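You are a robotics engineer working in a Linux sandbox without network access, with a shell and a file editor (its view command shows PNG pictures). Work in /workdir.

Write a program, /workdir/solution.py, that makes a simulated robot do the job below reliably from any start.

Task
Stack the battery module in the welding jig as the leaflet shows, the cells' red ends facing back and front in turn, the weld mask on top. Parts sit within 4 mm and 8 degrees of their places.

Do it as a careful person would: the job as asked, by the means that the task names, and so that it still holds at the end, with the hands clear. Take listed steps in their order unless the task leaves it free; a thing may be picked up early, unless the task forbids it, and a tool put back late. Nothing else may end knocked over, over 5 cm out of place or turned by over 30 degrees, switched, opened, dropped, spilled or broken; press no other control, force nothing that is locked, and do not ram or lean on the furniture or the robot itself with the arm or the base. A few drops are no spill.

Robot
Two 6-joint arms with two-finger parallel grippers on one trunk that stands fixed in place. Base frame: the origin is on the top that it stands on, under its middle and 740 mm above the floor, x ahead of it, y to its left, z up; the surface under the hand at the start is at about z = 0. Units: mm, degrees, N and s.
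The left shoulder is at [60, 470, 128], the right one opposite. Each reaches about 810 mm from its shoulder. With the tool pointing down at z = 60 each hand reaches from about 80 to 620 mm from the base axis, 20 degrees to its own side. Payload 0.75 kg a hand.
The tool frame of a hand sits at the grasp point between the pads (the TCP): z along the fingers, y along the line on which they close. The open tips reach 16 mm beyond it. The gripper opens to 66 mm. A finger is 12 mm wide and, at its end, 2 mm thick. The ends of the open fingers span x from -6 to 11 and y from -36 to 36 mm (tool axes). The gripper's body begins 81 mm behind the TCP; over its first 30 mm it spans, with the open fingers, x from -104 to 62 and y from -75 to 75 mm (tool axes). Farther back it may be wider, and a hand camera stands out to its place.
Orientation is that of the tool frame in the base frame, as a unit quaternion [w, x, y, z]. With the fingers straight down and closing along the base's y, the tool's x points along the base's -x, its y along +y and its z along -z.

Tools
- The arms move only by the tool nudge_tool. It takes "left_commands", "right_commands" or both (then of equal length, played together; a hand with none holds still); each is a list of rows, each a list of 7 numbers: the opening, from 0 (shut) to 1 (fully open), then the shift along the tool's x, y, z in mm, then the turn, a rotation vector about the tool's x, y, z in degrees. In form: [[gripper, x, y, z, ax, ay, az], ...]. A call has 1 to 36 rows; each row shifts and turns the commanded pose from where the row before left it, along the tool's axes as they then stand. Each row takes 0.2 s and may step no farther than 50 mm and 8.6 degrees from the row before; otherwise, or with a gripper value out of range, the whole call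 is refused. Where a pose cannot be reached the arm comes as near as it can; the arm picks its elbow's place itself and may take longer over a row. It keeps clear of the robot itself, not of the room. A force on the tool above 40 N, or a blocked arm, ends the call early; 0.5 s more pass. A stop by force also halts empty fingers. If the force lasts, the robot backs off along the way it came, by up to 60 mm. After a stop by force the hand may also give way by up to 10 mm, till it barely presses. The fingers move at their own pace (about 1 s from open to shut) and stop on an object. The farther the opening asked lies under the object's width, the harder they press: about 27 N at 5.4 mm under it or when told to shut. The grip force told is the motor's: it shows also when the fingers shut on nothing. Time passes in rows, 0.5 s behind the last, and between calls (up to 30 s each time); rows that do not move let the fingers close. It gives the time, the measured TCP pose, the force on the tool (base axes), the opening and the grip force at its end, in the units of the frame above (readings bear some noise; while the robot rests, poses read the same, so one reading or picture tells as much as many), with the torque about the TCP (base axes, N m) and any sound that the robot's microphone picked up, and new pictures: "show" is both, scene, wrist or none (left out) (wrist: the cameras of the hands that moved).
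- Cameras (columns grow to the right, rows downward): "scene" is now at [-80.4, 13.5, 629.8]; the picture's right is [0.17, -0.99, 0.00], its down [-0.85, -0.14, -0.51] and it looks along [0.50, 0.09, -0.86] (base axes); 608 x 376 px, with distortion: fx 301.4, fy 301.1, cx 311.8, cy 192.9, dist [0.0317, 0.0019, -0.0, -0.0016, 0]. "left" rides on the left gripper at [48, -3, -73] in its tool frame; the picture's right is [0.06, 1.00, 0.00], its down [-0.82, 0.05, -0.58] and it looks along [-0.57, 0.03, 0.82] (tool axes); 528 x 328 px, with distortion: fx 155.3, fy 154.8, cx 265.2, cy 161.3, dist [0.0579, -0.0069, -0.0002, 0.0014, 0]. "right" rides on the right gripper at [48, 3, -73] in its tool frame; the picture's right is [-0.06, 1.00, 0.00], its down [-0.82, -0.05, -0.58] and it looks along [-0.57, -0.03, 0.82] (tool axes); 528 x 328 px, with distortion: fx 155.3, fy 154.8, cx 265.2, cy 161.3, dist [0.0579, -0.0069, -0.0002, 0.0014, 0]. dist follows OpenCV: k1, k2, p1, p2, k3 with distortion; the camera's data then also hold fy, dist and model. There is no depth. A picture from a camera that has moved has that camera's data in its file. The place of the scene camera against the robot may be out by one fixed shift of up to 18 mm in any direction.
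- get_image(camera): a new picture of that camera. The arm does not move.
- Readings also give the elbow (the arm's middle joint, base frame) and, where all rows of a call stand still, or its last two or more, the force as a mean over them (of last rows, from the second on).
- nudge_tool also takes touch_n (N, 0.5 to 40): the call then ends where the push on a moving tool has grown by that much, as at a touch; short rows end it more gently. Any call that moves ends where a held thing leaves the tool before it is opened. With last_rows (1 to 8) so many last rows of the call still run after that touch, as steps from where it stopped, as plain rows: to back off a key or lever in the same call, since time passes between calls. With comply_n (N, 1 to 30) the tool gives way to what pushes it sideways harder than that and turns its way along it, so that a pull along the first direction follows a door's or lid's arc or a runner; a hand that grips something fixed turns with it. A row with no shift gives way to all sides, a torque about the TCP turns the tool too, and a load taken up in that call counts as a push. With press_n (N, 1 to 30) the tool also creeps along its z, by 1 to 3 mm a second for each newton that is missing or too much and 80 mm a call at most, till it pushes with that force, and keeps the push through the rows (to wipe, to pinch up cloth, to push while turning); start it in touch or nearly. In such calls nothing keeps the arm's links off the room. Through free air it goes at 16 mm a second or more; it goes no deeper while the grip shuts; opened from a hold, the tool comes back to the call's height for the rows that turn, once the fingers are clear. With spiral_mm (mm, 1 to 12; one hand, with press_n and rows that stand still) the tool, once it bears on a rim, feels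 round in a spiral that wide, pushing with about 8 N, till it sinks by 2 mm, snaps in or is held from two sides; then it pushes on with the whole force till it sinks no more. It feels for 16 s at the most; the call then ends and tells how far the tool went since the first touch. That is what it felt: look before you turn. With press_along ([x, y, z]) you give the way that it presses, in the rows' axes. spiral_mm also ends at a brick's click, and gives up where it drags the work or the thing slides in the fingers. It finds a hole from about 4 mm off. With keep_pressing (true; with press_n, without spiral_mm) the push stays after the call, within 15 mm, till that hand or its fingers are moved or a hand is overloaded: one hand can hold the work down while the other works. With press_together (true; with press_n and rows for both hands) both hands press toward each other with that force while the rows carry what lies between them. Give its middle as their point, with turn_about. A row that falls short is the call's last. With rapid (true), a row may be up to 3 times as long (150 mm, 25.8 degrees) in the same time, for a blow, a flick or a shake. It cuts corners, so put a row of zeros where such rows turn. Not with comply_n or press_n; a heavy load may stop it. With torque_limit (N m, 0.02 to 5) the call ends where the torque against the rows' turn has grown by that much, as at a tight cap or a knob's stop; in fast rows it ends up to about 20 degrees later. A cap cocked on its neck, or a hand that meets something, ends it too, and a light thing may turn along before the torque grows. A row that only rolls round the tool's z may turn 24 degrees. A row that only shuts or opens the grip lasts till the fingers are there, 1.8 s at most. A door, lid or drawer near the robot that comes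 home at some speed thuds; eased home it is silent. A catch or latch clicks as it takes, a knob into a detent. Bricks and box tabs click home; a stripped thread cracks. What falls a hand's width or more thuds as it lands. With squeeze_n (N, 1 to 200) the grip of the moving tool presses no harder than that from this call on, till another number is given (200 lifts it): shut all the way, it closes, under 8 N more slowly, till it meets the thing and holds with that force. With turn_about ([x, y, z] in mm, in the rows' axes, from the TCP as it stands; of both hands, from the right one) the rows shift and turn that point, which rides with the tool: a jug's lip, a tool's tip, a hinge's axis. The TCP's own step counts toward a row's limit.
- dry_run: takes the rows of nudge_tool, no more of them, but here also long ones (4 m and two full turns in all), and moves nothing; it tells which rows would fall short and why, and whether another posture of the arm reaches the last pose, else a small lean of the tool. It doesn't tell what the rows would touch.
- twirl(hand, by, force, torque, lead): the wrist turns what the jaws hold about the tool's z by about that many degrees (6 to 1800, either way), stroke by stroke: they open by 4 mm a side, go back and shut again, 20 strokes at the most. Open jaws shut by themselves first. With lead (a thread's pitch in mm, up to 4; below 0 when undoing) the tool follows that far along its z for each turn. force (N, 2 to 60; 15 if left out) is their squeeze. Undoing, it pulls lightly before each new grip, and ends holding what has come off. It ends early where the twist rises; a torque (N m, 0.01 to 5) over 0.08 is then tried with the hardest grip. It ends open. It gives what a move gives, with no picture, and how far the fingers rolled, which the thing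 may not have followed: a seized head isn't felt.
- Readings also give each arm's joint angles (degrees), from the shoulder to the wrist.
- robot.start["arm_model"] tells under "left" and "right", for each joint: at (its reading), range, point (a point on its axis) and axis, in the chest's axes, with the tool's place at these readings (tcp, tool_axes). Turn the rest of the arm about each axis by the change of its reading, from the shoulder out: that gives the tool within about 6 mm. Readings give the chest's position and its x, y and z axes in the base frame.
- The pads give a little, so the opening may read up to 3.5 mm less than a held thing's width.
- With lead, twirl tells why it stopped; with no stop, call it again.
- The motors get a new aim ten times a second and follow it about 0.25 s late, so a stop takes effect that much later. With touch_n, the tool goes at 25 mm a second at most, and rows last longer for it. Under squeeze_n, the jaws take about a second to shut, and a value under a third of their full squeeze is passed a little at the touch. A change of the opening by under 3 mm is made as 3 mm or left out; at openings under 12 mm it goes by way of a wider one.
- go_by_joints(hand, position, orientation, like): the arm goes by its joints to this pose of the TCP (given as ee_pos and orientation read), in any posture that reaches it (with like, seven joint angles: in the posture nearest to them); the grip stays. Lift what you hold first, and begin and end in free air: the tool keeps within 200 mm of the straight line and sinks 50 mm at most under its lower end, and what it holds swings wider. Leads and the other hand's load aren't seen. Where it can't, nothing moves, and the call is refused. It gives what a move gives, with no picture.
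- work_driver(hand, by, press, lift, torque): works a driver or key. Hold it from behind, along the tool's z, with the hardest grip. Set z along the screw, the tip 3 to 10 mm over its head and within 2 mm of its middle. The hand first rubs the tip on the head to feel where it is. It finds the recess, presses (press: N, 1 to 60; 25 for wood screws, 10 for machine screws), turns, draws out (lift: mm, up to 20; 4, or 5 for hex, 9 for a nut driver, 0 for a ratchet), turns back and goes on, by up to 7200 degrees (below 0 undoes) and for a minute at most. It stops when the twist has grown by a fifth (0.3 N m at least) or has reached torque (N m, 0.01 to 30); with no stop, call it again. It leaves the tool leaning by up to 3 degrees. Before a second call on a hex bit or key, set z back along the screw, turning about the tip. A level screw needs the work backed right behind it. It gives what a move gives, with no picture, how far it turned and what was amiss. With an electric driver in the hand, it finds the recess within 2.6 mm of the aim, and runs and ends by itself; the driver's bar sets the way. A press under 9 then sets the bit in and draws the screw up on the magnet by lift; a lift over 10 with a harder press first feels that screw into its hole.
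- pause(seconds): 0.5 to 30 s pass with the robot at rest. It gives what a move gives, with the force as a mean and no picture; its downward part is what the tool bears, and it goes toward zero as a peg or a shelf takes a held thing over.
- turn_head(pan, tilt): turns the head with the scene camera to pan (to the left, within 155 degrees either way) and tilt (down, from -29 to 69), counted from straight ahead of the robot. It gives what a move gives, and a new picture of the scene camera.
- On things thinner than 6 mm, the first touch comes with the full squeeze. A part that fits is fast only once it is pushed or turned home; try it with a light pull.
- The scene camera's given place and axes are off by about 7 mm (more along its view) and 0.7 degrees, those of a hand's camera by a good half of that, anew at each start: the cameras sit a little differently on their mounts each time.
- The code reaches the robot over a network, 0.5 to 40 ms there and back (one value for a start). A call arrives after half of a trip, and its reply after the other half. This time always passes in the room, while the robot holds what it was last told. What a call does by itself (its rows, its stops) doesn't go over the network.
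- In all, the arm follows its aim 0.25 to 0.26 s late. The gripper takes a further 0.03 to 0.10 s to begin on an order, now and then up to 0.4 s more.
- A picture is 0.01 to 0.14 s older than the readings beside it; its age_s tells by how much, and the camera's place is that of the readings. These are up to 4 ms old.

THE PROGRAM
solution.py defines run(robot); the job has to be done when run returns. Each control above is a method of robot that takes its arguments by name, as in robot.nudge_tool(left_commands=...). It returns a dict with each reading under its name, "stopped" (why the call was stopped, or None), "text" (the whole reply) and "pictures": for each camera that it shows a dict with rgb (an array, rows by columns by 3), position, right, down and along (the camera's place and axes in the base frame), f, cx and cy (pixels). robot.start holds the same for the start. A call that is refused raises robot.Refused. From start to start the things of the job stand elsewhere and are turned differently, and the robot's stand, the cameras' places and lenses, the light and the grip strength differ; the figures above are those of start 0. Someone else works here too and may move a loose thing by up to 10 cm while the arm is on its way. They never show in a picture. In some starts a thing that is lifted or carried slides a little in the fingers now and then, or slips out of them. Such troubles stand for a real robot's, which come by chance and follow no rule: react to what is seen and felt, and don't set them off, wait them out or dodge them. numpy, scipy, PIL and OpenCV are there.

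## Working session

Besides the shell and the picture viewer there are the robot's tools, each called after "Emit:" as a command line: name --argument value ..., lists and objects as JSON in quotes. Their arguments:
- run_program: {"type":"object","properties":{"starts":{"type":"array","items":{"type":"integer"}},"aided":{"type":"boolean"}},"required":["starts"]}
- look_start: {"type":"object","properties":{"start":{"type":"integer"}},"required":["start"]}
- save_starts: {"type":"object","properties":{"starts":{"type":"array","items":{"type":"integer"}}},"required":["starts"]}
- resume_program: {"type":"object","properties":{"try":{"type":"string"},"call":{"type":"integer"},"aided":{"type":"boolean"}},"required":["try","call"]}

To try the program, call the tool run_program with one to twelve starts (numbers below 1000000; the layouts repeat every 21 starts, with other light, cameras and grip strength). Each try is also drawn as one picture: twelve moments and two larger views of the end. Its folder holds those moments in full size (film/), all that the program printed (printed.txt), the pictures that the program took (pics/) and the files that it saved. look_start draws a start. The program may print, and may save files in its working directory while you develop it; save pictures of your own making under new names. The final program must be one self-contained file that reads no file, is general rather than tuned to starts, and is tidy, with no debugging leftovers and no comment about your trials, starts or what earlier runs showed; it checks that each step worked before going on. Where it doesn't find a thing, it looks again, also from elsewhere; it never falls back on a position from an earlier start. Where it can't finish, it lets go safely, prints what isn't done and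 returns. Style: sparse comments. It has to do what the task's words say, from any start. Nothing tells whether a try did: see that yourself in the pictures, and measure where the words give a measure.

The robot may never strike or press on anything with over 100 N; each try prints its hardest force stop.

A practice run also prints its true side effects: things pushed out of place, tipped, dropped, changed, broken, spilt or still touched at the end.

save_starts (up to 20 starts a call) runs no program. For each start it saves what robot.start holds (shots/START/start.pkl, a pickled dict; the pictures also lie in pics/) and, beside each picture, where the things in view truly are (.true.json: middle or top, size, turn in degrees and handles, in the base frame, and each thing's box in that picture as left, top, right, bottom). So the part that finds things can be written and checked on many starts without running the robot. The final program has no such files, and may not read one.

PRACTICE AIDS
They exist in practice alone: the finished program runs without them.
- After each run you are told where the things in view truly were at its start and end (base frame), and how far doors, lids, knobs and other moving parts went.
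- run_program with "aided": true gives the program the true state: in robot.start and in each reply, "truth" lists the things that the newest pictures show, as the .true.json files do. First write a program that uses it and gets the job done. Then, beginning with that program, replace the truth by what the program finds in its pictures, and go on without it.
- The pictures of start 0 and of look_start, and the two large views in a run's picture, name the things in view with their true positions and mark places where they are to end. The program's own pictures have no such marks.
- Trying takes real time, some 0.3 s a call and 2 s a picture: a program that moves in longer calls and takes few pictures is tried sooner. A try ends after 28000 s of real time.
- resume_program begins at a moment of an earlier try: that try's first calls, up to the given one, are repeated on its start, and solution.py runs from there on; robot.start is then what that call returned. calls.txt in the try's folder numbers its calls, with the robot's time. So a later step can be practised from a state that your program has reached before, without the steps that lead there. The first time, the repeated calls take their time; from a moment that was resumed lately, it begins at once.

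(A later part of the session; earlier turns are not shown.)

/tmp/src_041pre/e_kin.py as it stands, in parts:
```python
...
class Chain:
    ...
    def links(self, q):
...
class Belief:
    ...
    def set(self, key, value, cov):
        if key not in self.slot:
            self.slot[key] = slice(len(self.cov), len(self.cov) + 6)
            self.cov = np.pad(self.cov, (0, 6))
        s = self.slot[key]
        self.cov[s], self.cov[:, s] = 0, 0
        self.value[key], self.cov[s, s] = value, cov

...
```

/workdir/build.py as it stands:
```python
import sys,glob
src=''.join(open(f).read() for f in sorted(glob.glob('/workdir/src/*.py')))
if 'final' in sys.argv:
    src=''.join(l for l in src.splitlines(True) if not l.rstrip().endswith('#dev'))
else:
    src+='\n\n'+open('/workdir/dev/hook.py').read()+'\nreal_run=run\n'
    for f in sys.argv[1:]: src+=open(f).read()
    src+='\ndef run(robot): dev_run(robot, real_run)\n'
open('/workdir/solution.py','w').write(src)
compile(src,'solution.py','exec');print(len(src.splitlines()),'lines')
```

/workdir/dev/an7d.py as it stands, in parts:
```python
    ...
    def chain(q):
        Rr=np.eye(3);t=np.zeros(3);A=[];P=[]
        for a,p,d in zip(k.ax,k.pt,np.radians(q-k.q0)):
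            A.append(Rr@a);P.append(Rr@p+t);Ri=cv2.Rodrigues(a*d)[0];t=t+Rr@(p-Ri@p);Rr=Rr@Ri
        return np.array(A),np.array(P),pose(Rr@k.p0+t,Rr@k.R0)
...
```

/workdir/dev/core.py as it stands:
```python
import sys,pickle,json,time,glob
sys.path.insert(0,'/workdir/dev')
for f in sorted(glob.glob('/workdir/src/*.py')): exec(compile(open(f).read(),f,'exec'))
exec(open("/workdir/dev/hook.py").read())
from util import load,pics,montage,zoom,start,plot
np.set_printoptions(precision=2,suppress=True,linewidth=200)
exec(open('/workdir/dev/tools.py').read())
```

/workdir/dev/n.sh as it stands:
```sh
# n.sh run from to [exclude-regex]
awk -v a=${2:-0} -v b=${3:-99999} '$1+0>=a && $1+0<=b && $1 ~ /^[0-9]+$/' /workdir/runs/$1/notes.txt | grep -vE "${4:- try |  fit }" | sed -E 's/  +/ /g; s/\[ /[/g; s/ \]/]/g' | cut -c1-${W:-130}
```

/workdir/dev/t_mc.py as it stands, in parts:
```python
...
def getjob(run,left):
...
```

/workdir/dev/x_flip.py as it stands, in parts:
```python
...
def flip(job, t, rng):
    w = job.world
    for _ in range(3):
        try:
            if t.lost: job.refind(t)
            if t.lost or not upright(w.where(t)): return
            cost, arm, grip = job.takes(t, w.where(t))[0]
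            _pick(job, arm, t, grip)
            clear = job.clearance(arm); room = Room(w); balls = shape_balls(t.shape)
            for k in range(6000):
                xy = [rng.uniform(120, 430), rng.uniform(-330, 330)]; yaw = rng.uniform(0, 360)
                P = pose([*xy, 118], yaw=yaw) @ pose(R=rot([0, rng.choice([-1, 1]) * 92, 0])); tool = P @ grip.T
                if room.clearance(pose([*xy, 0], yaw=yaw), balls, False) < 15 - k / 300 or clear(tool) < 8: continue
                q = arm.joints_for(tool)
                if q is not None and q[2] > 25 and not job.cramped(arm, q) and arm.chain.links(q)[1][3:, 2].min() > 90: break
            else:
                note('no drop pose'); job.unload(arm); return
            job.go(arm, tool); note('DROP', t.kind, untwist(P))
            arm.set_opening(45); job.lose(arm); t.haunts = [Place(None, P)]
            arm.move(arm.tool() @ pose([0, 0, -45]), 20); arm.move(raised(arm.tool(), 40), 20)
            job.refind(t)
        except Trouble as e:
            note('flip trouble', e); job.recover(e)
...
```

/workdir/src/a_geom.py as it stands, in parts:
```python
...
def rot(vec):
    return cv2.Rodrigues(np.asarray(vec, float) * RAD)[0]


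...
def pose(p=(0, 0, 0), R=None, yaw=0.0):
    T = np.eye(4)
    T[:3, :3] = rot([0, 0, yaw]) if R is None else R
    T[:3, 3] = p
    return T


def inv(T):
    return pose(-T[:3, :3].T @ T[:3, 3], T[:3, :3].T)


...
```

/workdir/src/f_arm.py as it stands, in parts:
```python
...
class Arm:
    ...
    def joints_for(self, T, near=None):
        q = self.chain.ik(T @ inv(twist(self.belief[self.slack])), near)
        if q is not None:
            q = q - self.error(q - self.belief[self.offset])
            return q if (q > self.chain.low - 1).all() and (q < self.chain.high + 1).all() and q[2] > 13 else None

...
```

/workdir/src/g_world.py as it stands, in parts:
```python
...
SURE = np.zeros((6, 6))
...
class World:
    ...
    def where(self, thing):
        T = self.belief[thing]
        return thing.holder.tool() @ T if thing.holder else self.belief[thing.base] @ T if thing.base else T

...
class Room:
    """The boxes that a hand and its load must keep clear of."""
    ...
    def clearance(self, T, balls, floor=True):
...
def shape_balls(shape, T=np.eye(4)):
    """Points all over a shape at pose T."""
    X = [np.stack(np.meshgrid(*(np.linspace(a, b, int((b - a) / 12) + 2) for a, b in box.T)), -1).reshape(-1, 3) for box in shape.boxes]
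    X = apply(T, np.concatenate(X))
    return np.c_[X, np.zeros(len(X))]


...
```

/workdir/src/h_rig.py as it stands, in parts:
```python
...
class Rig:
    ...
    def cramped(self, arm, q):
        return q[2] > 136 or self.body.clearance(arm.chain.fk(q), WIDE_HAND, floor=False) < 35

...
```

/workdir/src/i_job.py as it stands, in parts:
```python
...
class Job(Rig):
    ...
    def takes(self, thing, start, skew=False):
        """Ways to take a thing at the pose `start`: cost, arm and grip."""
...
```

View /workdir/pics/a.png

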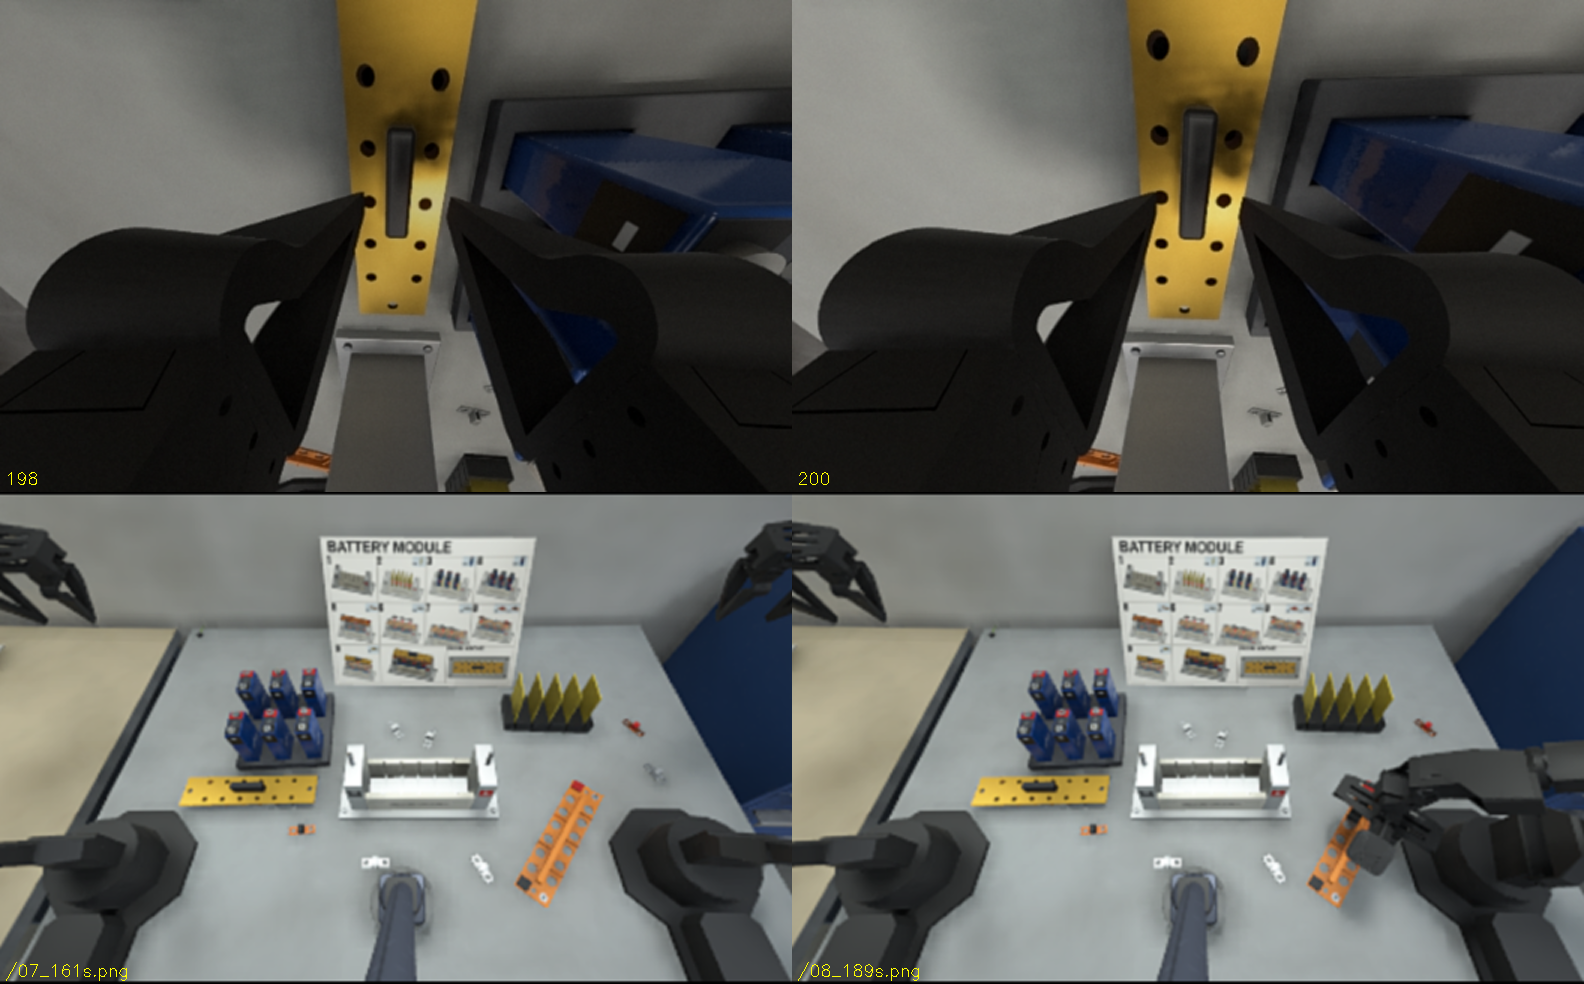

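```bash
cd /workdir; sed -i 's/\[\*xy, 118\]/[*xy, 124]/; s/\* 92, 0/* 90, 0/' dev/x_flip.py; cd dev; cat > /tmp/t.py <<'EOF'
from t_mc import *
job=getjob('041_start42',1);w=job.world;rng=np.random.default_rng(0)
import collections
t=next(t for t in w.things if t.kind=='carrier');cost,arm,grip=job.takes(t,w.where(t))[0]
job.belief.set(t,inv(grip.T),SURE);t.holder,t.base,arm.held,arm.grip=arm,None,t,grip;arm.width=10
clear = job.clearance(arm); room = Room(w); balls = shape_balls(t.shape);why=collections.Counter()
for k in range(3000):
    xy = [rng.uniform(120, 430), rng.uniform(-330, 330)]; yaw = rng.uniform(0, 360)
    P = pose([*xy, 124], yaw=yaw) @ pose(R=rot([0, rng.choice([-1, 1]) * 90, 0])); tool = P @ grip.T
    if room.clearance(pose([*xy, 0], yaw=yaw), balls, False) < 5: why['room']+=1;continue
    if clear(tool) < 8: why['clear']+=1;continue
    q = arm.joints_for(tool)
    why['ik' if q is None else 'q2' if q[2]<25 else 'cr' if job.cramped(arm,q) else 'low' if arm.chain.links(q)[1][3:, 2].min() < 90 else 'ok']+=1
print(why)
EOF
PYTHONPATH=. python /tmp/t.py
```

```text
Traceback (most recent call last):
  File "/tmp/t.py", line 1, in <module>
    from t_mc import *
  File "/workdir/dev/t_mc.py", line 1, in <module>
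    from fake import *
  File "/workdir/dev/fake.py", line 1, in <module>
    from core import *
  File "/workdir/dev/core.py", line 3, in <module>
    for f in sorted(glob.glob('/workdir/src/*.py')): exec(compile(open(f).read(),f,'exec'))
                                                     ~~~~^^^^^^^^^^^^^^^^^^^^^^^^^^^^^^^^^^
  File "/workdir/src/a_geom.py", line 6, in <module>
    import cv2
ModuleNotFoundError: No module named 'cv2'
```

```bash
cd /workdir/dev; cp /tmp/t.py t_tmp.py; python t_tmp.py
```

```text
Counter({'room': 2799, 'clear': 154, 'cr': 19, 'ik': 17, 'ok': 11})
```

```bash
cd /workdir; sed -i 's/for k in range(6000)/for k in range(12000)/; s/15 - k \/ 300/10 - k \/ 500/' dev/x_flip.py; python build.py dev/x_flip.py
```

```text
2435 lines
```

Emit:
run_program --starts '[42,43,45,46,47,48]'

```text
start 42: the program ran to its end; ended at 581 s after 415 calls; force stops 0; side effects: none; picture: runs/042_start42/film.png
truly, at the start (base frame, mm): small battery cell middle [363.0, 453.0, 65.0], turned -88.0 degrees; small battery cell middle [365.0, 391.0, 65.0], turned -88.0 degrees; small battery cell middle [368.0, 329.0, 65.0], turned -88.0 degrees; small battery cell middle [467.0, 457.0, 65.0], turned -88.0 degrees; small battery cell middle [469.0, 395.0, 65.0], turned -88.0 degrees; small battery cell middle [472.0, 333.0, 65.0], turned -88.0 degrees; insulating plate middle [412.0, -143.0, 57.0], turned -92.0 degrees; insulating plate middle [411.0, -179.0, 57.0], turned -92.0 degrees; insulating plate middle [410.0, -215.0, 57.0], turned -92.0 degrees; insulating plate middle [408.0, -251.0, 57.0], turned -92.0 degrees; insulating plate middle [407.0, -287.0, 57.0], turned -92.0 degrees; link carrier middle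 [169.0, -305.0, 7.0], turned -166.0 degrees; cell link middle [319.0, 43.0, 8.0], turned 73.0 degrees; cell link middle [434.0, 15.0, 8.0], turned -130.0 degrees; cell link middle [259.0, -181.0, 8.0], turned 126.0 degrees; cell link middle [417.0, -82.0, 8.0], turned 140.0 degrees
truly, at the end (base frame, mm): small battery cell middle [363.0, 453.0, 65.0], turned -88.0 degrees; small battery cell middle [365.0, 391.0, 65.0], turned -88.0 degrees; small battery cell middle [368.0, 329.0, 65.0], turned -88.0 degrees; small battery cell middle [467.0, 457.0, 65.0], turned -88.0 degrees; small battery cell middle [469.0, 395.0, 65.0], turned -88.0 degrees; small battery cell middle [472.0, 333.0, 65.0], turned -88.0 degrees; insulating plate middle [412.0, -143.0, 57.0], turned -92.0 degrees; insulating plate middle [411.0, -179.0, 57.0], turned -92.0 degrees; insulating plate middle [410.0, -215.0, 57.0], turned -92.0 degrees; insulating plate middle [408.0, -251.0, 57.0], turned -92.0 degrees; insulating plate middle [407.0, -287.0, 57.0], turned -92.0 degrees; link carrier middle [57.0, -156.0, 7.0], turned 1.0 degrees; cell link middle [434.0, 15.0, 8.0], turned -130.0 degrees; cell link middle [259.0, -181.0, 8.0], turned 126.0 degrees; cell link middle [417.0, -82.0, 8.0], turned 140.0 degrees; cell link middle [525.0, -282.0, 8.0], turned 73.0 degrees
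[('carrier', 11, 'ok'), ('mask', 70, 'ok')]
calls 415 wall 643 cpu 126

start 43: the program ran to its end; ended at 672 s after 405 calls; force stops 0; side effects: none; picture: runs/042_start43/film.png
truly, at the start (base frame, mm): small battery cell middle [281.0, 269.0, 65.0], turned -89.0 degrees; small battery cell middle [282.0, 207.0, 65.0], turned -89.0 degrees; small battery cell middle [283.0, 145.0, 65.0], turned -89.0 degrees; small battery cell middle [385.0, 271.0, 65.0], turned -89.0 degrees; small battery cell middle [386.0, 209.0, 65.0], turned -89.0 degrees; small battery cell middle [387.0, 147.0, 65.0], turned -89.0 degrees; insulating plate middle [286.0, -350.0, 57.0], turned -78.0 degrees; insulating plate middle [294.0, -386.0, 57.0], turned -78.0 degrees; insulating plate middle [301.0, -421.0, 57.0], turned -78.0 degrees; insulating plate middle [309.0, -456.0, 57.0], turned -78.0 degrees; insulating plate middle [317.0, -491.0, 57.0], turned -78.0 degrees; link carrier middle [191.0, -376.0, 7.0], turned -91.0 degrees; cell link middle [386.0, -35.0, 8.0], turned -144.0 degrees; cell link middle [342.0, -172.0, 8.0], turned -67.0 degrees; cell link middle [503.0, -391.0, 8.0], turned -136.0 degrees; cell link middle [110.0, -357.0, 8.0], turned 158.0 degrees
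truly, at the end (base frame, mm): small battery cell middle [281.0, 269.0, 65.0], turned -89.0 degrees; small battery cell middle [282.0, 207.0, 65.0], turned -89.0 degrees; small battery cell middle [283.0, 145.0, 65.0], turned -89.0 degrees; small battery cell middle [385.0, 271.0, 65.0], turned -89.0 degrees; small battery cell middle [386.0, 209.0, 65.0], turned -89.0 degrees; small battery cell middle [387.0, 147.0, 65.0], turned -89.0 degrees; insulating plate middle [286.0, -350.0, 57.0], turned -78.0 degrees; insulating plate middle [294.0, -386.0, 57.0], turned -78.0 degrees; insulating plate middle [301.0, -421.0, 57.0], turned -78.0 degrees; insulating plate middle [309.0, -456.0, 57.0], turned -78.0 degrees; insulating plate middle [317.0, -491.0, 57.0], turned -78.0 degrees; link carrier middle [99.0, -118.0, 7.0], turned 90.0 degrees; cell link middle [386.0, -35.0, 8.0], turned -144.0 degrees; cell link middle [342.0, -172.0, 8.0], turned -67.0 degrees; cell link middle [503.0, -391.0, 8.0], turned -136.0 degrees; cell link middle [110.0, -357.0, 8.0], turned 158.0 degrees
[('carrier', 15, 'ok'), ('mask', 134, 'ok')]
calls 405 wall 736 cpu 170

start 45: the program ran to its end; ended at 1173 s after 598 calls; force stops 0; side effects: none; picture: runs/042_start45/film.png
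truly, at the start (base frame, mm): small battery cell middle [341.0, 406.0, 65.0], turned -93.0 degrees; small battery cell middle [338.0, 344.0, 65.0], turned -93.0 degrees; small battery cell middle [334.0, 282.0, 65.0], turned -93.0 degrees; small battery cell middle [445.0, 400.0, 65.0], turned -93.0 degrees; small battery cell middle [442.0, 338.0, 65.0], turned -93.0 degrees; small battery cell middle [438.0, 276.0, 65.0], turned -93.0 degrees; insulating plate middle [402.0, -177.0, 57.0], turned -88.0 degrees; insulating plate middle [403.0, -213.0, 57.0], turned -88.0 degrees; insulating plate middle [405.0, -249.0, 57.0], turned -88.0 degrees; insulating plate middle [406.0, -285.0, 57.0], turned -88.0 degrees; insulating plate middle [408.0, -321.0, 57.0], turned -88.0 degrees; link carrier middle [201.0, -285.0, 7.0], turned -91.0 degrees; cell link middle [488.0, -261.0, 8.0], turned -132.0 degrees; cell link middle [33.0, -178.0, 8.0], turned -73.0 degrees; cell link middle [316.0, -309.0, 8.0], turned 180.0 degrees; cell link middle [377.0, -16.0, 8.0], turned -33.0 degrees
truly, at the end (base frame, mm): small battery cell middle [341.0, 406.0, 65.0], turned -93.0 degrees; small battery cell middle [338.0, 344.0, 65.0], turned -93.0 degrees; small battery cell middle [334.0, 282.0, 65.0], turned -93.0 degrees; small battery cell middle [445.0, 400.0, 65.0], turned -93.0 degrees; small battery cell middle [442.0, 338.0, 65.0], turned -93.0 degrees; small battery cell middle [438.0, 276.0, 65.0], turned -93.0 degrees; insulating plate middle [402.0, -177.0, 57.0], turned -88.0 degrees; insulating plate middle [403.0, -213.0, 57.0], turned -88.0 degrees; insulating plate middle [405.0, -249.0, 57.0], turned -88.0 degrees; insulating plate middle [406.0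, -286.0, 57.0], turned -88.0 degrees; insulating plate middle [408.0, -321.0, 57.0], turned -88.0 degrees; link carrier middle [172.0, -159.0, 7.0], turned -61.0 degrees; cell link middle [488.0, -261.0, 8.0], turned -132.0 degrees; cell link middle [33.0, -178.0, 8.0], turned -73.0 degrees; cell link middle [316.0, -309.0, 8.0], turned 180.0 degrees; cell link middle [377.0, -16.0, 8.0], turned -33.0 degrees
[('carrier', 0, 'ok'), ('mask', 48, 'FAIL')]
calls 598 wall 1216 cpu 326

start 46: the program ran to its end; ended at 1303 s after 680 calls; force stops 0; side effects: none; picture: runs/042_start46/film.png
truly, at the start (base frame, mm): small battery cell middle [334.0, 304.0, 65.0], turned -102.0 degrees; small battery cell middle [321.0, 243.0, 65.0], turned -102.0 degrees; small battery cell middle [308.0, 183.0, 65.0], turned -102.0 degrees; small battery cell middle [436.0, 282.0, 65.0], turned -102.0 degrees; small battery cell middle [423.0, 221.0, 65.0], turned -102.0 degrees; small battery cell middle [410.0, 161.0, 65.0], turned -102.0 degrees; insulating plate middle [347.0, -229.0, 57.0], turned -79.0 degrees; insulating plate middle [354.0, -264.0, 57.0], turned -79.0 degrees; insulating plate middle [361.0, -300.0, 57.0], turned -79.0 degrees; insulating plate middle [368.0, -335.0, 57.0], turned -79.0 degrees; insulating plate middle [375.0, -370.0, 57.0], turned -79.0 degrees; link carrier middle [228.0, -343.0, 7.0], turned -92.0 degrees; cell link middle [455.0, -431.0, 8.0], turned -22.0 degrees; cell link middle [126.0, -231.0, 8.0], turned 127.0 degrees; cell link middle [282.0, -511.0, 8.0], turned 31.0 degrees; cell link middle [136.0, -53.0, 8.0], turned 89.0 degrees
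truly, at the end (base frame, mm): small battery cell middle [334.0, 304.0, 65.0], turned -102.0 degrees; small battery cell middle [321.0, 243.0, 65.0], turned -102.0 degrees; small battery cell middle [308.0, 183.0, 65.0], turned -102.0 degrees; small battery cell middle [436.0, 282.0, 65.0], turned -102.0 degrees; small battery cell middle [423.0, 221.0, 65.0], turned -102.0 degrees; small battery cell middle [410.0, 161.0, 65.0], turned -102.0 degrees; insulating plate middle [349.0, -230.0, 57.0], turned -79.0 degrees; insulating plate middle [355.0, -264.0, 57.0], turned -79.0 degrees; insulating plate middle [362.0, -300.0, 57.0], turned -79.0 degrees; insulating plate middle [369.0, -335.0, 57.0], turned -79.0 degrees; insulating plate middle [375.0, -370.0, 57.0], turned -79.0 degrees; link carrier middle [382.0, -41.0, 7.0], turned -90.0 degrees; cell link middle [455.0, -431.0, 8.0], turned -22.0 degrees; cell link middle [95.0, -227.0, 8.0], turned 137.0 degrees; cell link middle [282.0, -511.0, 8.0], turned 31.0 degrees; cell link middle [89.0, -51.0, 7.0], turned 126.0 degrees
[('carrier', 173, 'ok'), ('mask', 133, 'FAIL')]
calls 680 wall 1464 cpu 479

start 47: the program ran to its end; ended at 887 s after 670 calls; force stops 0; side effects: none; picture: runs/042_start47/film.png
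truly, at the start (base frame, mm): small battery cell middle [341.0, 343.0, 65.0], turned -93.0 degrees; small battery cell middle [337.0, 281.0, 65.0], turned -93.0 degrees; small battery cell middle [333.0, 219.0, 65.0], turned -93.0 degrees; small battery cell middle [445.0, 337.0, 65.0], turned -93.0 degrees; small battery cell middle [441.0, 275.0, 65.0], turned -93.0 degrees; small battery cell middle [437.0, 213.0, 65.0], turned -93.0 degrees; insulating plate middle [397.0, -176.0, 57.0], turned -90.0 degrees; insulating plate middle [397.0, -212.0, 57.0], turned -90.0 degrees; insulating plate middle [397.0, -248.0, 57.0], turned -90.0 degrees; insulating plate middle [397.0, -284.0, 57.0], turned -90.0 degrees; insulating plate middle [397.0, -320.0, 57.0], turned -90.0 degrees; link carrier middle [113.0, -260.0, 7.0], turned -85.0 degrees; cell link middle [442.0, 50.0, 8.0], turned 142.0 degrees; cell link middle [132.0, 114.0, 8.0], turned -99.0 degrees; cell link middle [382.0, -35.0, 8.0], turned 141.0 degrees; cell link middle [418.0, -102.0, 8.0], turned -51.0 degrees
truly, at the end (base frame, mm): small battery cell middle [341.0, 343.0, 65.0], turned -93.0 degrees; small battery cell middle [337.0, 281.0, 65.0], turned -93.0 degrees; small battery cell middle [333.0, 219.0, 65.0], turned -93.0 degrees; small battery cell middle [445.0, 337.0, 65.0], turned -93.0 degrees; small battery cell middle [441.0, 275.0, 65.0], turned -93.0 degrees; small battery cell middle [437.0, 213.0, 65.0], turned -93.0 degrees; insulating plate middle [397.0, -176.0, 57.0], turned -90.0 degrees; insulating plate middle [397.0, -212.0, 57.0], turned -90.0 degrees; insulating plate middle [397.0, -248.0, 57.0], turned -90.0 degrees; insulating plate middle [397.0,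 -284.0, 57.0], turned -90.0 degrees; insulating plate middle [397.0, -320.0, 57.0], turned -90.0 degrees; link carrier middle [67.0, -204.0, 7.0], turned -45.0 degrees; cell link middle [442.0, 50.0, 8.0], turned 142.0 degrees; cell link middle [18.0, 98.0, 8.0], turned 89.0 degrees; cell link middle [382.0, -35.0, 8.0], turned 141.0 degrees; cell link middle [418.0, -102.0, 8.0], turned -51.0 degrees
[('carrier', 12, 'ok'), ('mask', 179, 'FAIL')]
calls 670 wall 888 cpu 134

start 48: the program ran to its end; ended at 1153 s after 552 calls; force stops 1, the hardest at 40 N; side effects: none; picture: runs/042_start48/film.png
truly, at the start (base frame, mm): small battery cell middle [318.0, 310.0, 65.0], turned -85.0 degrees; small battery cell middle [323.0, 249.0, 65.0], turned -85.0 degrees; small battery cell middle [328.0, 187.0, 65.0], turned -85.0 degrees; small battery cell middle [421.0, 319.0, 65.0], turned -85.0 degrees; small battery cell middle [427.0, 258.0, 65.0], turned -85.0 degrees; small battery cell middle [432.0, 196.0, 65.0], turned -85.0 degrees; insulating plate middle [408.0, -236.0, 57.0], turned -77.0 degrees; insulating plate middle [416.0, -271.0, 57.0], turned -77.0 degrees; insulating plate middle [423.0, -306.0, 57.0], turned -77.0 degrees; insulating plate middle [431.0, -341.0, 57.0], turned -77.0 degrees; insulating plate middle [439.0, -376.0, 57.0], turned -77.0 degrees; link carrier middle [61.0, -275.0, 7.0], turned 88.0 degrees; cell link middle [146.0, -80.0, 8.0], turned -151.0 degrees; cell link middle [383.0, -18.0, 8.0], turned -57.0 degrees; cell link middle [345.0, -135.0, 8.0], turned -80.0 degrees; cell link middle [354.0, -552.0, 8.0], turned -128.0 degrees
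truly, at the end (base frame, mm): small battery cell middle [318.0, 310.0, 65.0], turned -85.0 degrees; small battery cell middle [323.0, 249.0, 65.0], turned -85.0 degrees; small battery cell middle [328.0, 187.0, 65.0], turned -85.0 degrees; small battery cell middle [421.0, 319.0, 65.0], turned -85.0 degrees; small battery cell middle [427.0, 258.0, 65.0], turned -85.0 degrees; small battery cell middle [432.0, 196.0, 65.0], turned -85.0 degrees; insulating plate middle [408.0, -236.0, 57.0], turned -77.0 degrees; insulating plate middle [416.0, -271.0, 57.0], turned -77.0 degrees; insulating plate middle [423.0, -306.0, 57.0], turned -77.0 degrees; insulating plate middle [431.0, -341.0, 57.0], turned -77.0 degrees; insulating plate middle [439.0, -376.0, 57.0], turned -77.0 degrees; link carrier middle [225.0, -274.0, 7.0], turned 35.0 degrees; cell link middle [146.0, -80.0, 8.0], turned -151.0 degrees; cell link middle [383.0, -18.0, 8.0], turned -57.0 degrees; cell link middle [345.0, -135.0, 8.0], turned -80.0 degrees; cell link middle [354.0, -552.0, 8.0], turned -128.0 degrees
[('carrier', 0, 'ok'), ('mask', 134, 'FAIL')]
calls 552 wall 1182 cpu 361
```

```bash
cd /workdir; for r in runs/042_start4{2,3,5,6}; do echo == $r; grep -E "DROP|TROUBLE|trouble|no drop|RESULT|tumble|carry|STOPPED|put|width|shove|shed" $r/notes.txt | sed 's/  */ /g' | cut -c1-130; done
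```

```text
== runs/042_start42
101 carry carrier right [ 169.3 -310.5 0.1 0. -0.1 -76.3] lean 0.00 12.20 0.00 False
109 width 10.10
128 DROP carrier [ 148.1 -194.3 124. 123. 8.8 -123. ]
144 tumble 5 [136. 99.4 57.9] False [ 165.8 -175.3 7.5] [-0.2 -0. 1. ]
158 carry carrier right [ 166.1 -175.3 6. -17.7 -0.4 176.2] lean 0.00 12.20 0.00 True
168 width 10.10
170 put carrier False [ 60. -160. 0. 0. 0. 90.]
187 RESULT ('carrier', 11, 'ok')
227 carry mask left [233.9 419.4 0.1 -0. 0. 168.5] lean 0.00 15.40 0.00 False
237 width 13.70
256 DROP mask [ 201. -287.3 124. -86.2 56.5 86.2]
284 tumble 5 [ 6. 57.6 32.5] False [ 211.6 -285.1 29.1] [-0.9 0. 0.3]
333 carry mask right [ 204.1 -269.5 22.9 39.3 62.3 -55.4] lean 90.00 6.00 0.00 True
343 width 4.70
345 put mask False [ 60. -271.2 14.5 30.5 30.5 -86.2]
370 tumble 5 [99.4 71.5 49. ] False [ 61. -262.5 17.1] [ 0. -0. 1.]
411 RESULT ('mask', 70, 'ok')
== runs/042_start43
79 carry carrier right [ 189.9 -377.9 0.1 -0.1 -0. -1.1] lean 28.00 12.20 0.00 False
93 width 9.90
105 DROP carrier [ 365.7 -227.2 124. 103.3 -38.8 103.3]
120 tumble 5 [129.7 51. 68.1] False [ 315.8 -235. 10.7] [ 0.3 -0. 1. ]
127 carry carrier right [ 315.5 -234.7 9.3 17.2 -8.3 128.3] lean 15.00 12.20 0.00 True
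136 width 9.90
139 put carrier False [ 102.6 -120. 18.9 -60.1 0. 169.7]
183 tumble 5 [125.5 123.8 136.1] False [ 99. -118.9 1.6] [-0. -0. 1.]
218 RESULT ('carrier', 15, 'ok')
250 carry mask left [ 73.3 282. 0.1 -0. -0.1 147.4] lean 0.00 15.40 0.00 False
260 width 13.90
277 DROP mask [123.7 214.2 124. 12.3 -89.4 12.3]
294 tumble 5 [25.6 22. 43.5] False [194.8 226.3 23.6] [ 0.7 -0. -0.7]
322 carry mask left [ 208. 226.7 36.4 1.5 -134.3 1.3] lean 90.00 6.00 0.00 True
335 width 4.60
338 put mask False [ 53.8 193.8 14.5 -15.3 36.9 43.2]
386 tumble 5 [111.3 128.7 107.9] False [ 46. 185.1 18.6] [-0. 0. 1.]
401 RESULT ('mask', 134, 'ok')
== runs/042_start45
122 carry carrier right [ 202.4 -285.9 0.1 -0. -0. -0.7] lean 0.00 12.20 0.00 False
133 width 10.00
145 DROP carrier [ 221.7 -264.5 124. -98.6 44.3 98.6]
147 flip trouble a pose is out of reach
165 tumble 5 [132.9 118.3 101.5] False [ 243.9 -276.8 1.1] [-0. -0. 1.]
178 carry carrier right [ 242.9 -274.9 0. -0. -0. 116.7] lean 0.00 12.20 0.00 False
187 width 10.00
192 DROP carrier [ 211. -256.2 124. 102. -40.4 102. ]
213 tumble 5 [139.5 123.6 108.3] False [ 187.6 -246.8 0.4] [-0. -0. 1.]
227 carry carrier right [ 186.4 -245. 0. 0. 0. 122.9] lean 0.00 12.20 0.00 False
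235 width 10.00
244 DROP carrier [ 143.6 -146. 124. 3.3 -90. 3.3]
264 tumble 5 [159.7 127.5 103.5] False [ 175.7 -158.2 1.5] [0. 0. 1.]
266 RESULT ('carrier', 0, 'ok')
306 carry mask left [219.8 377.8 0. -0. 0. 168.8] lean 0.00 15.40 0.00 False
315 width 13.70
328 DROP mask [ 124.8 191.8 124. -121.6 11.5 121.6]
344 tumble 5 [17.9 27.4 10.7] False [133.7 188.8 40. ] [-0.7 -0. 0.7]
375 carry mask left [120.2 191.5 27.8 4.6 48.4 -11.4] lean 90.00 6.00 0.00 True
385 width 6.20
385 TROUBLE the fingers did not get the mask
399 carry mask left [120.4 189.1 30.9 4.3 49. -11.6] lean 90.00 6.00 0.00 True
402 TROUBLE the mask is not where it should be
417 tumble 5 [15.1 14.8 17.9] True [130.3 190.2 37.4] [ 0.9 -0. 0.4]
427 tumble 5 [14.5 30.4 12.4] False [135.7 190.6 40.6] [0.7 0. 0.7]
433 carry mask left [122.3 193.2 28.3 69.2 -6.6 154.9] lean 90.00 6.00 0.00 True
443 width 6.90
443 TROUBLE the fingers did not get the mask
459 carry mask left [123.9 189.5 29.2 68.7 -5.5 153.7] lean 90.00 6.00 0.00 True
462 TROUBLE the mask is not where it should be
478 tumble 5 [17. 15.8 28.7] False [134.9 190.9 44. ] [ 0.7 -0. 0.7]
486 carry mask left [121.7 193.5 31.5 67.5 -6.5 155.9] lean 90.00 6.00 0.00 True
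498 width 0.00
498 TROUBLE the fingers did not get the mask
510 carry mask left [124.6 189.4 31.2 67.6 -5.7 154.8] lean 90.00 6.00 0.00 True
522 width 6.80
522 TROUBLE the fingers did not get the mask
535 carry mask left [125.3 189.4 30.1 68. -5.4 154. ] lean 90.00 6.00 0.00 True
538 TROUBLE the mask is not where it should be
554 tumble 5 [13.2 13.2 23.3] False [136.2 188.6 27.3] [ 0.9 -0. 0.3]
562 carry mask left [119. 191.8 21.5 100.1 -9.4 138.8] lean 90.00 9.75 15.00 True
564 TROUBLE the mask is not where it should be
578 tumble 5 [16.2 15.8 19.3] True [133.3 190. 36.4] [ 1. -0. 0.2]
588 tumble 5 [16.7 21.8 14.5] False [135.5 188.4 27.6] [ 0.9 -0. 0.3]
593 carry mask left [118.4 191.6 21.8 100.2 -9.5 138.8] lean 90.00 9.75 15.00 True
595 TROUBLE the mask is not where it should be
595 RESULT ('mask', 48, 'FAIL')
== runs/042_start46
110 carry carrier right [ 227.5 -344.2 0.1 -0.1 -0. -1.2] lean 0.00 12.20 0.00 False
122 width 10.10
134 DROP carrier [ 163.6 -155.4 124. 123.9 7. -123.9]
159 tumble 5 [139.3 86.8 110.2] False [ 148.7 -137.3 10. ] [-0.1 -0. 1. ]
165 carry carrier right [ 148.9 -137.3 8.5 -9.3 -1.1 169.8] lean 20.00 12.20 0.00 False
180 width 10.10
200 DROP carrier [ 160.8 -183.3 124. 8.7 -89.7 8.7]
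216 tumble 5 [160.1 103.1 129. ] False [ 137.6 -174.2 2.9] [0. 0. 1.]
219 carry carrier right [ 139.6 -173.6 0. -0. -0. 17.4] lean 28.00 12.20 0.00 False
231 width 10.10
253 DROP carrier [ 229.9 -314.5 124. -120. 14.5 120. ]
272 tumble 5 [145.6 96.9 105.7] False [ 249. -285.5 15.7] [-0.1 -0. -1. ]
304 carry carrier right [ 249.1 -285.6 17.2 -174.4 27.6 8.2] lean 90.00 14.50 38.00 True
316 width 8.20
319 put carrier False [ 61.9 -201.9 18.9 -45.5 18.9 128.6]
358 put carrier False [ 62.6 -200. 18.9 -60.1 0. 169.7]
402 tumble 5 [133.9 62.3 147.4] False [ 64.4 -208.6 8.8] [-0.3 -0. 1. ]
426 carry carrier right [ 64.8 -208.7 7.4 -22.4 3. 162.7] lean 0.00 12.20 0.00 True
436 width 10.10
438 put carrier False [380. -40. 0. 0. 0. 0.]
455 RESULT ('carrier', 173, 'ok')
480 carry mask left [121.1 253.5 0.1 0. -0.1 24.8] lean 0.00 15.40 0.00 False
489 width 13.70
501 DROP mask [ 150.5 169.1 124. 127.2 0.2 -127.2]
521 tumble 5 [ 22.2 107.3 19.3] False [182.9 163.8 21.5] [ 0.7 0. -0.7]
549 carry mask left [169.9 166.9 34.2 159.8 -17.7 68.1] lean 90.00 17.25 45.00 True
551 TROUBLE the mask is not where it should be
564 tumble 5 [ 22.1 106.8 19.8] False [182.6 164.4 21.3] [-0.7 -0. -0.7]
564 carry mask left [169.7 167.4 34.1 14.7 133.4 -6.7] lean 90.00 17.25 45.00 True
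566 TROUBLE the mask is not where it should be
579 tumble 5 [ 21.6 106.7 20.3] False [182.6 164.4 21.4] [-0.7 -0. -0.7]
582 carry mask left [169.7 167.4 34.2 14.7 133.3 -6.7] lean 90.00 17.25 45.00 True
584 TROUBLE the mask is not where it should be
597 tumble 5 [ 19.3 107.2 21.9] False [182.8 164.3 22.1] [-0.7 -0. -0.7]
600 carry mask left [169.8 167.3 34.7 14.7 132.9 -6.5] lean 90.00 17.25 45.00 True
602 TROUBLE the mask is not where it should be
615 tumble 5 [ 20.9 20.8 103.8] False [182.7 164.2 22.1] [ 0.7 0. -0.7]
615 carry mask left [169.7 167.2 34.8 159.9 -17.8 68.7] lean 90.00 17.25 45.00 True
617 TROUBLE the mask is not where it should be
630 tumble 5 [22.7 18.1 86.2] False [182.6 164.4 21.4] [-0.7 -0. -0.7]
630 carry mask left [169.5 167.3 34. 14.7 132.9 -6.4] lean 90.00 17.25 45.00 True
632 TROUBLE the mask is not where it should be
645 tumble 5 [ 24. 108. 19.3] False [182.6 164.5 21. ] [ 0.7 0. -0.7]
645 carry mask left [169.6 167.5 33.8 160.1 -17.6 68. ] lean 90.00 17.25 45.00 True
647 TROUBLE the mask is not where it should be
660 tumble 5 [ 22.8 106.7 20.8] False [182.3 164.2 21.3] [-0.7 -0. -0.7]
660 carry mask left [169.3 167.2 34. 14.8 133.2 -6.6] lean 90.00 17.25 45.00 True
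662 TROUBLE the mask is not where it should be
675 tumble 5 [20.1 19.1 87.6] False [182.5 164.1 21.7] [-0.7 -0. -0.7]
675 carry mask left [169.5 167.1 34.4 14.6 132.9 -6.5] lean 90.00 17.25 45.00 True
677 TROUBLE the mask is not where it should be
677 RESULT ('mask', 133, 'FAIL')
```

```bash
cd /workdir; for r in runs/042_start4{7,8}; do echo == $r; grep -E "DROP|TROUBLE|trouble|no drop|RESULT|tumble|carry|STOPPED|put|width|shove|shed" $r/notes.txt | sed 's/  */ /g' | cut -c1-130; done
```

```text
== runs/042_start47
89 carry carrier right [ 107.2 -261. 0.1 -0. -0. 4.8] lean 0.00 12.20 0.00 False
100 width 10.10
115 DROP carrier [ 124.5 -221. 124. 127.2 0.2 -127.2]
131 tumble 5 [140.9 69.4 92.1] False [ 147.4 -193.2 7.4] [-0.2 -0. 1. ]
151 carry carrier right [ 147.8 -193.2 6. -18.4 0.4 173.4] lean 0.00 12.20 0.00 True
160 width 10.10
162 put carrier False [ 60. -200. 0. 0. 0. 45.]
194 RESULT ('carrier', 12, 'ok')
231 carry mask left [193. 320.9 0. -0. 0. 172. ] lean 0.00 15.40 0.00 False
246 width 13.70
259 DROP mask [135. 183.1 124. -7.5 -89.8 -7.5]
278 tumble 5 [133. 81.3 86.1] False [106.1 186.5 18.3] [ 0. -0. 1.]
298 carry mask left [106.2 186.5 0. -0. -0. -10.6] lean 0.00 15.40 0.00 False
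308 width 13.70
321 DROP mask [ 120.9 215. 124. 124.6 5.6 -124.6]
337 tumble 5 [71.3 63.6 47. ] False [155.3 208.5 25.8] [ 0. 0. -1.]
381 carry mask left [155.3 208.6 44.2 179.5 -10.7 0.2] lean 90.00 15.50 38.00 True
394 width 20.20
394 TROUBLE the fingers did not get the mask
411 carry mask left [ 155.4 206.9 43.3 -179.4 9.8 -2.3] lean 90.00 17.25 45.00 True
424 width 20.70
424 TROUBLE the fingers did not get the mask
441 carry mask left [ 155.6 206.9 43.2 -179.4 9.1 -2.5] lean 90.00 17.25 45.00 True
455 width 19.90
455 TROUBLE the fingers did not get the mask
470 carry mask left [ 156.5 207. 43.3 -179.5 7.5 -2.6] lean 90.00 17.25 45.00 True
482 width 19.00
482 TROUBLE the fingers did not get the mask
503 carry mask left [ 156.7 207.8 43.2 -179.5 6.1 -2.6] lean 90.00 17.25 45.00 True
515 width 21.00
515 TROUBLE the fingers did not get the mask
531 carry mask left [ 157.5 209. 43.4 -179.7 3.7 -2.6] lean 90.00 17.25 45.00 True
544 width 19.60
544 TROUBLE the fingers did not get the mask
561 carry mask left [ 157.9 209.1 43.2 -179.6 2.3 -2.6] lean 90.00 17.25 45.00 True
572 width 19.90
572 TROUBLE the fingers did not get the mask
587 carry mask left [ 158.5 209.7 43.3 -179.7 -0.7 -2.7] lean 90.00 17.25 45.00 True
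601 width 20.70
601 TROUBLE the fingers did not get the mask
651 carry mask left [ 159.4 210.6 43.2 -179.6 -3.9 -2.6] lean 90.00 17.25 45.00 True
662 width 20.20
662 TROUBLE the fingers did not get the mask
662 RESULT ('mask', 179, 'FAIL')
== runs/042_start48
91 carry carrier right [ 58.2 -277.1 0. -0. -0. 177.6] lean 0.00 12.20 0.00 False
100 width 10.30
107 DROP carrier [ 253.2 -271.1 124. 42.1 82.7 -42.1]
132 tumble 5 [141.9 141.9 130.8] False [ 217.1 -261. 1. ] [0. 0. 1.]
147 carry carrier right [ 217.9 -262.9 0. -0. 0. -66.3] lean 0.00 12.20 0.00 False
156 width 10.30
163 DROP carrier [ 140.2 -231.8 124. -5.6 -89.9 -5.6]
179 tumble 5 [139.4 93.1 113.6] False [ 146.3 -203.5 9.6] [-0. 0.1 1. ]
189 carry carrier right [ 146.3 -203.4 8.1 3.9 0.1 -9.9] lean 10.00 12.20 0.00 False
209 width 10.30
223 DROP carrier [ 220.5 -292. 124. 86.5 -56.3 86.5]
243 tumble 5 [148.4 132.7 140.3] False [ 220.7 -277.6 0.9] [ 0. -0. 1.]
260 RESULT ('carrier', 0, 'ok')
294 carry mask left [213.3 305.4 0. -0. -0. 173.6] lean 0.00 15.40 0.00 False
306 width 13.90
314 DROP mask [127.9 123.7 124. -12.1 -89.4 -12.1]
336 tumble 5 [13.9 48.4 22.2] False [163.2 119.3 22.6] [ 0.7 0. -0.7]
360 carry mask left [150.3 122.1 35.4 160.5 -17.4 67.7] lean 90.00 17.25 45.00 True
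362 TROUBLE the mask is not where it should be
377 tumble 5 [ 29.8 105.2 25.8] False [161.8 119.5 22.1] [ 0.7 0. -0.7]
381 shove mask right 66.00 [ 127.7 -5.8 36.7 127.3 -127.3 -0. ] [ 0. 34. 0.]
392 TROUBLE no hand can bring the mask to its place
415 tumble 5 [ 28.4 103. 25.2] False [160.4 120.6 21.8] [ 0.7 0. -0.7]
419 carry mask left [147.5 123.7 34.5 159.9 -18.2 68.1] lean 90.00 17.25 45.00 True
421 TROUBLE the mask is not where it should be
436 tumble 5 [ 24.7 102.9 27.2] False [160.5 121.2 21.6] [-0.7 -0. -0.7]
436 carry mask left [147.6 124.2 34.4 15.3 133.2 -6.7] lean 90.00 17.25 45.00 True
445 TROUBLE the mask is not where it should be
461 tumble 5 [ 23.6 103. 27.2] False [160.4 121.5 21.4] [-0.7 -0. -0.7]
464 carry mask left [147.5 124.5 34.2 15.2 133.1 -6.7] lean 90.00 17.25 45.00 True
466 TROUBLE the mask is not where it should be
482 tumble 5 [ 24. 103.5 26.7] False [160.2 121.5 21. ] [ 0.7 0. -0.7]
482 carry mask left [147.3 124.6 33.8 160. -18.2 67.8] lean 90.00 17.25 45.00 True
494 TROUBLE the mask is not where it should be
509 tumble 5 [ 24.1 25.7 105.8] False [160.5 121.7 21.7] [-0.7 -0. -0.7]
509 carry mask left [147.5 124.7 34.4 15.2 133. -6.6] lean 90.00 17.25 45.00 True
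524 STOPPED stopped in row 2 (left hand): the force on the tool passed its limit at 40 N (the readings are from after the stop); t
524 TROUBLE the left arm stopped: stopped in row 2 (left hand): the force on the tool passed its limit at 40 N (the readings are f
527 carry mask left [147.3 124.6 34.1 15. 133.5 -6.5] lean 90.00 17.25 45.00 True
529 TROUBLE the mask is not where it should be
545 tumble 5 [18. 85.3 27.5] False [160.2 121.3 21.4] [-0.7 -0. -0.7]
545 carry mask left [147.3 124.3 34.1 15.1 133.1 -6.7] lean 90.00 17.25 45.00 True
548 TROUBLE the mask is not where it should be
548 RESULT ('mask', 134, 'FAIL')
```

```bash
cd /workdir; cat dev/tools.py | head -50; W=150 bash dev/n.sh 042_start46 549 551; W=150 bash dev/n.sh 042_start48 436 445;  W=150 bash dev/n.sh 042_start45 375 402 try; W=150 bash dev/n.sh 042_start43 322 386 try
```

```text
def draw(view,fits,s=3,crop=None,guess=False):
    im=np.clip(view.rgb,0,255).astype('uint8').copy()
    im[view.hidden>0]=im[view.hidden>0]//2+np.array([0,50,0],'uint8')
    im=cv2.resize(im,None,fx=s,fy=s,interpolation=cv2.INTER_CUBIC)
    for f in fits:
        if guess:
            for u in Edges(view,f.shape,f.guess,f.others).uv: cv2.circle(im,tuple(np.round((u+.5)*s-.5).astype(int).tolist()),0,(0,255,255),-1)
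        if not hasattr(f,'edges'): continue
        for u,r in zip(f.edges.uv,f.offset):
            c=(255,0,0) if np.isnan(r) else (0,200,0) if abs(r)<.5 else (255,0,255)
            cv2.circle(im,tuple(np.round((u+.5)*s-.5).astype(int).tolist()),1,c,-1)
    if crop: im=im[int(crop[1]*s):int((crop[1]+crop[3])*s),int(crop[0]*s):int((crop[0]+crop[2])*s)]
    return im
def geomfit(build,g,free,items,iters=4,verbose=True,reach=2.5):
    """items: list of [view,T,prior,others]; joint refinement of geometry parameters and poses (priors stay at the first T)"""
    counts=[];orig=Shape.count
    def rec(self,n): c=orig(self,n);counts.append(c);return c
    g=dict(g);T0=[it[1] for it in items]
    for it in range(iters):
        counts.clear();Shape.count=rec;S=build(g);dS=[]
        for k in free:
            c=iter(counts);Shape.count=lambda self,n:next(c)
            dS.append(build({**g,k:g[k]+.01}))
        Shape.count=orig
        H=np.eye(len(free))*.02;b=np.zeros(len(free));fits=[]
        for item,Tp in zip(items,T0):
            v,T,prior,others=item[:4]
            f=Fit(v,S,Tp,prior,others,wide=True);fits.append(f)
            if f.score<.15: continue
            item[1]=f.T;e=Edges(v,S,f.T,others);d,sure=e.match(np.full(len(e.uv),reach if it<iters-2 else 1.5))
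            Jg=[]
            for s2 in dS:
                dX=(s2.point-S.point)[e.idx]/.01;dr=(s2.radius-S.radius)[e.idx]/.01
                rad=S.radius[e.idx];dX=dX+(e.X-S.point[e.idx])*(dr/np.where(rad==0,1,rad))[:,None]
                Jg.append((e.J[:,:3]*dX).sum(1))
            Jg=np.array(Jg).T;w=e.weight*sure/(1+(d/.6)**2);w*=min(1,150/w.sum())/.49
            info=np.linalg.inv(prior+1e-8*np.eye(6));x0=untwist(inv(Tp)@f.T)
            A=e.J.T@(e.J*w[:,None])+info;B=e.J.T@(Jg*w[:,None])
            H+=Jg.T@(Jg*w[:,None])-B.T@np.linalg.solve(A,B);b+=Jg.T@(w*d)-B.T@np.linalg.solve(A,e.J.T@(w*d)-info@x0)
        x=np.linalg.solve(H,b);sd=np.sqrt(np.diag(np.linalg.inv(H)))
        for k,dx in zip(free,x): g[k]+=dx
        if verbose and it in(0,iters-1): print(' '.join(f'{k}={g[k]:.2f}({s:.2f})' for k,s in zip(free,sd)));print('  scores',np.array([f.score for f in fits]))
    return g,fits
def views():
    out={}
    for k,d in pickle.load(open('/workdir/dev/views.pkl','rb')).items():
        v=View.__new__(View);v.__dict__=d;out[k]=v
    return out
def ortho(v,T,z,w,h,s):
    """top-down resampling about frame T at height z; image right=-y, up=+x"""
549 carry mask left [169.9 166.9 34.2 159.8 -17.7 68.1] lean 90.00 17.25 45.00 True
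551 TROUBLE the mask is not where it should be
436 tumble 5 [24.7 102.9 27.2] False [160.5 121.2 21.6] [-0.7 -0. -0.7]
436 carry mask left [147.6 124.2 34.4 15.3 133.2 -6.7] lean 90.00 17.25 45.00 True
445 TROUBLE the mask is not where it should be
375 carry mask left [120.2 191.5 27.8 4.6 48.4 -11.4] lean 90.00 6.00 0.00 True
379 fit 53 mask 0.55 125 [-2.4 -2.7 2.2 -0.2 0.7 0.1] chi 2.14
381 fit 54 mask 0.41 178 [0.3 -0.2 0.8 -0. -0. -0.4] chi 1.58
384 grip miss [-0.3 0.1 -0.1 0.2 -0.1 -0.2]
385 width 6.20
385 TROUBLE the fingers did not get the mask
399 carry mask left [120.4 189.1 30.9 4.3 49. -11.6] lean 90.00 6.00 0.00 True
402 fit 55 mask 0.31 199 [0.4 -0.1 -4.1 -0.3 2.2 -0.4] chi 3.83
402 TROUBLE the mask is not where it should be
322 carry mask left [208. 226.7 36.4 1.5 -134.3 1.3] lean 90.00 6.00 0.00 True
327 fit 48 mask 0.40 180 [-1.4 -0.3 -0.8 -0. 0.1 -0.] chi 0.93
329 fit 49 mask 0.43 177 [-0.1 0.3 0. 0. -0.4 0.] chi 1.40
334 grip miss [0.5 -0.1 0.2 -0.1 -0.4 0.1]
335 width 4.60
337 fit 50 mask held 0.41 136 [0.6 -0.3 0.2 0.1 -0.6 0.1] chi 1.58
337 depth 16.49 17.56
338 put mask False [53.8 193.8 14.5 -15.3 36.9 43.2]
355 shifted mask left 0.38 0.49 [-0.4 -0.4 1.9 -0.1 5.1 0.] [] 4.77
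355 fit 51 mask held 0.50 116 [-0.1 -0.1 0. -0. 0. 0.3] chi 0.24
356 sink 16.52 [0.2 0.5 0. 0.3 -0. 0.3]
357 sink 4 [0.9 1.2 0.4 -0. -0. -0.]
359 shifted mask left 0.42 0.50 [1.4 -0. -0.6 0.3 -3.7 -0.8] [] 4.42
359 fit 52 mask held 0.50 133 [0.1 0. -0. 0. 0.1 -0.1] chi 0.16
359 seat 2.02 4.48 [0.7 2.2 -2. -1. -0.5 -3.7]
362 placed mask [0. 0. 0. 0. 0. 0.]
372 fit 53 mask 0.07 246 [-3.2 2.8 -4.8 2.2 0.3 -4.8] chi 2.84
375 leads mask 0.86 [53.9 187.3] mask 0.45 [20.9 199.3]
386 fit 54 mask 0.79 236 [3.4 -1.1 -3.1 -0.1 0.8 -0.2] chi 1.58
386 fit 55 mask 0.73 233 [-3.2 1. 2.6 -0. -0.4 0.2] chi 3.30
386 fit 56 mask 0.75 214 [0.7 -0.4 -0. -0.1 -0.2 0.] chi 0.77
386 tumble 5 [111.3 128.7 107.9] False [46. 185.1 18.6] [-0. 0. 1.]
```

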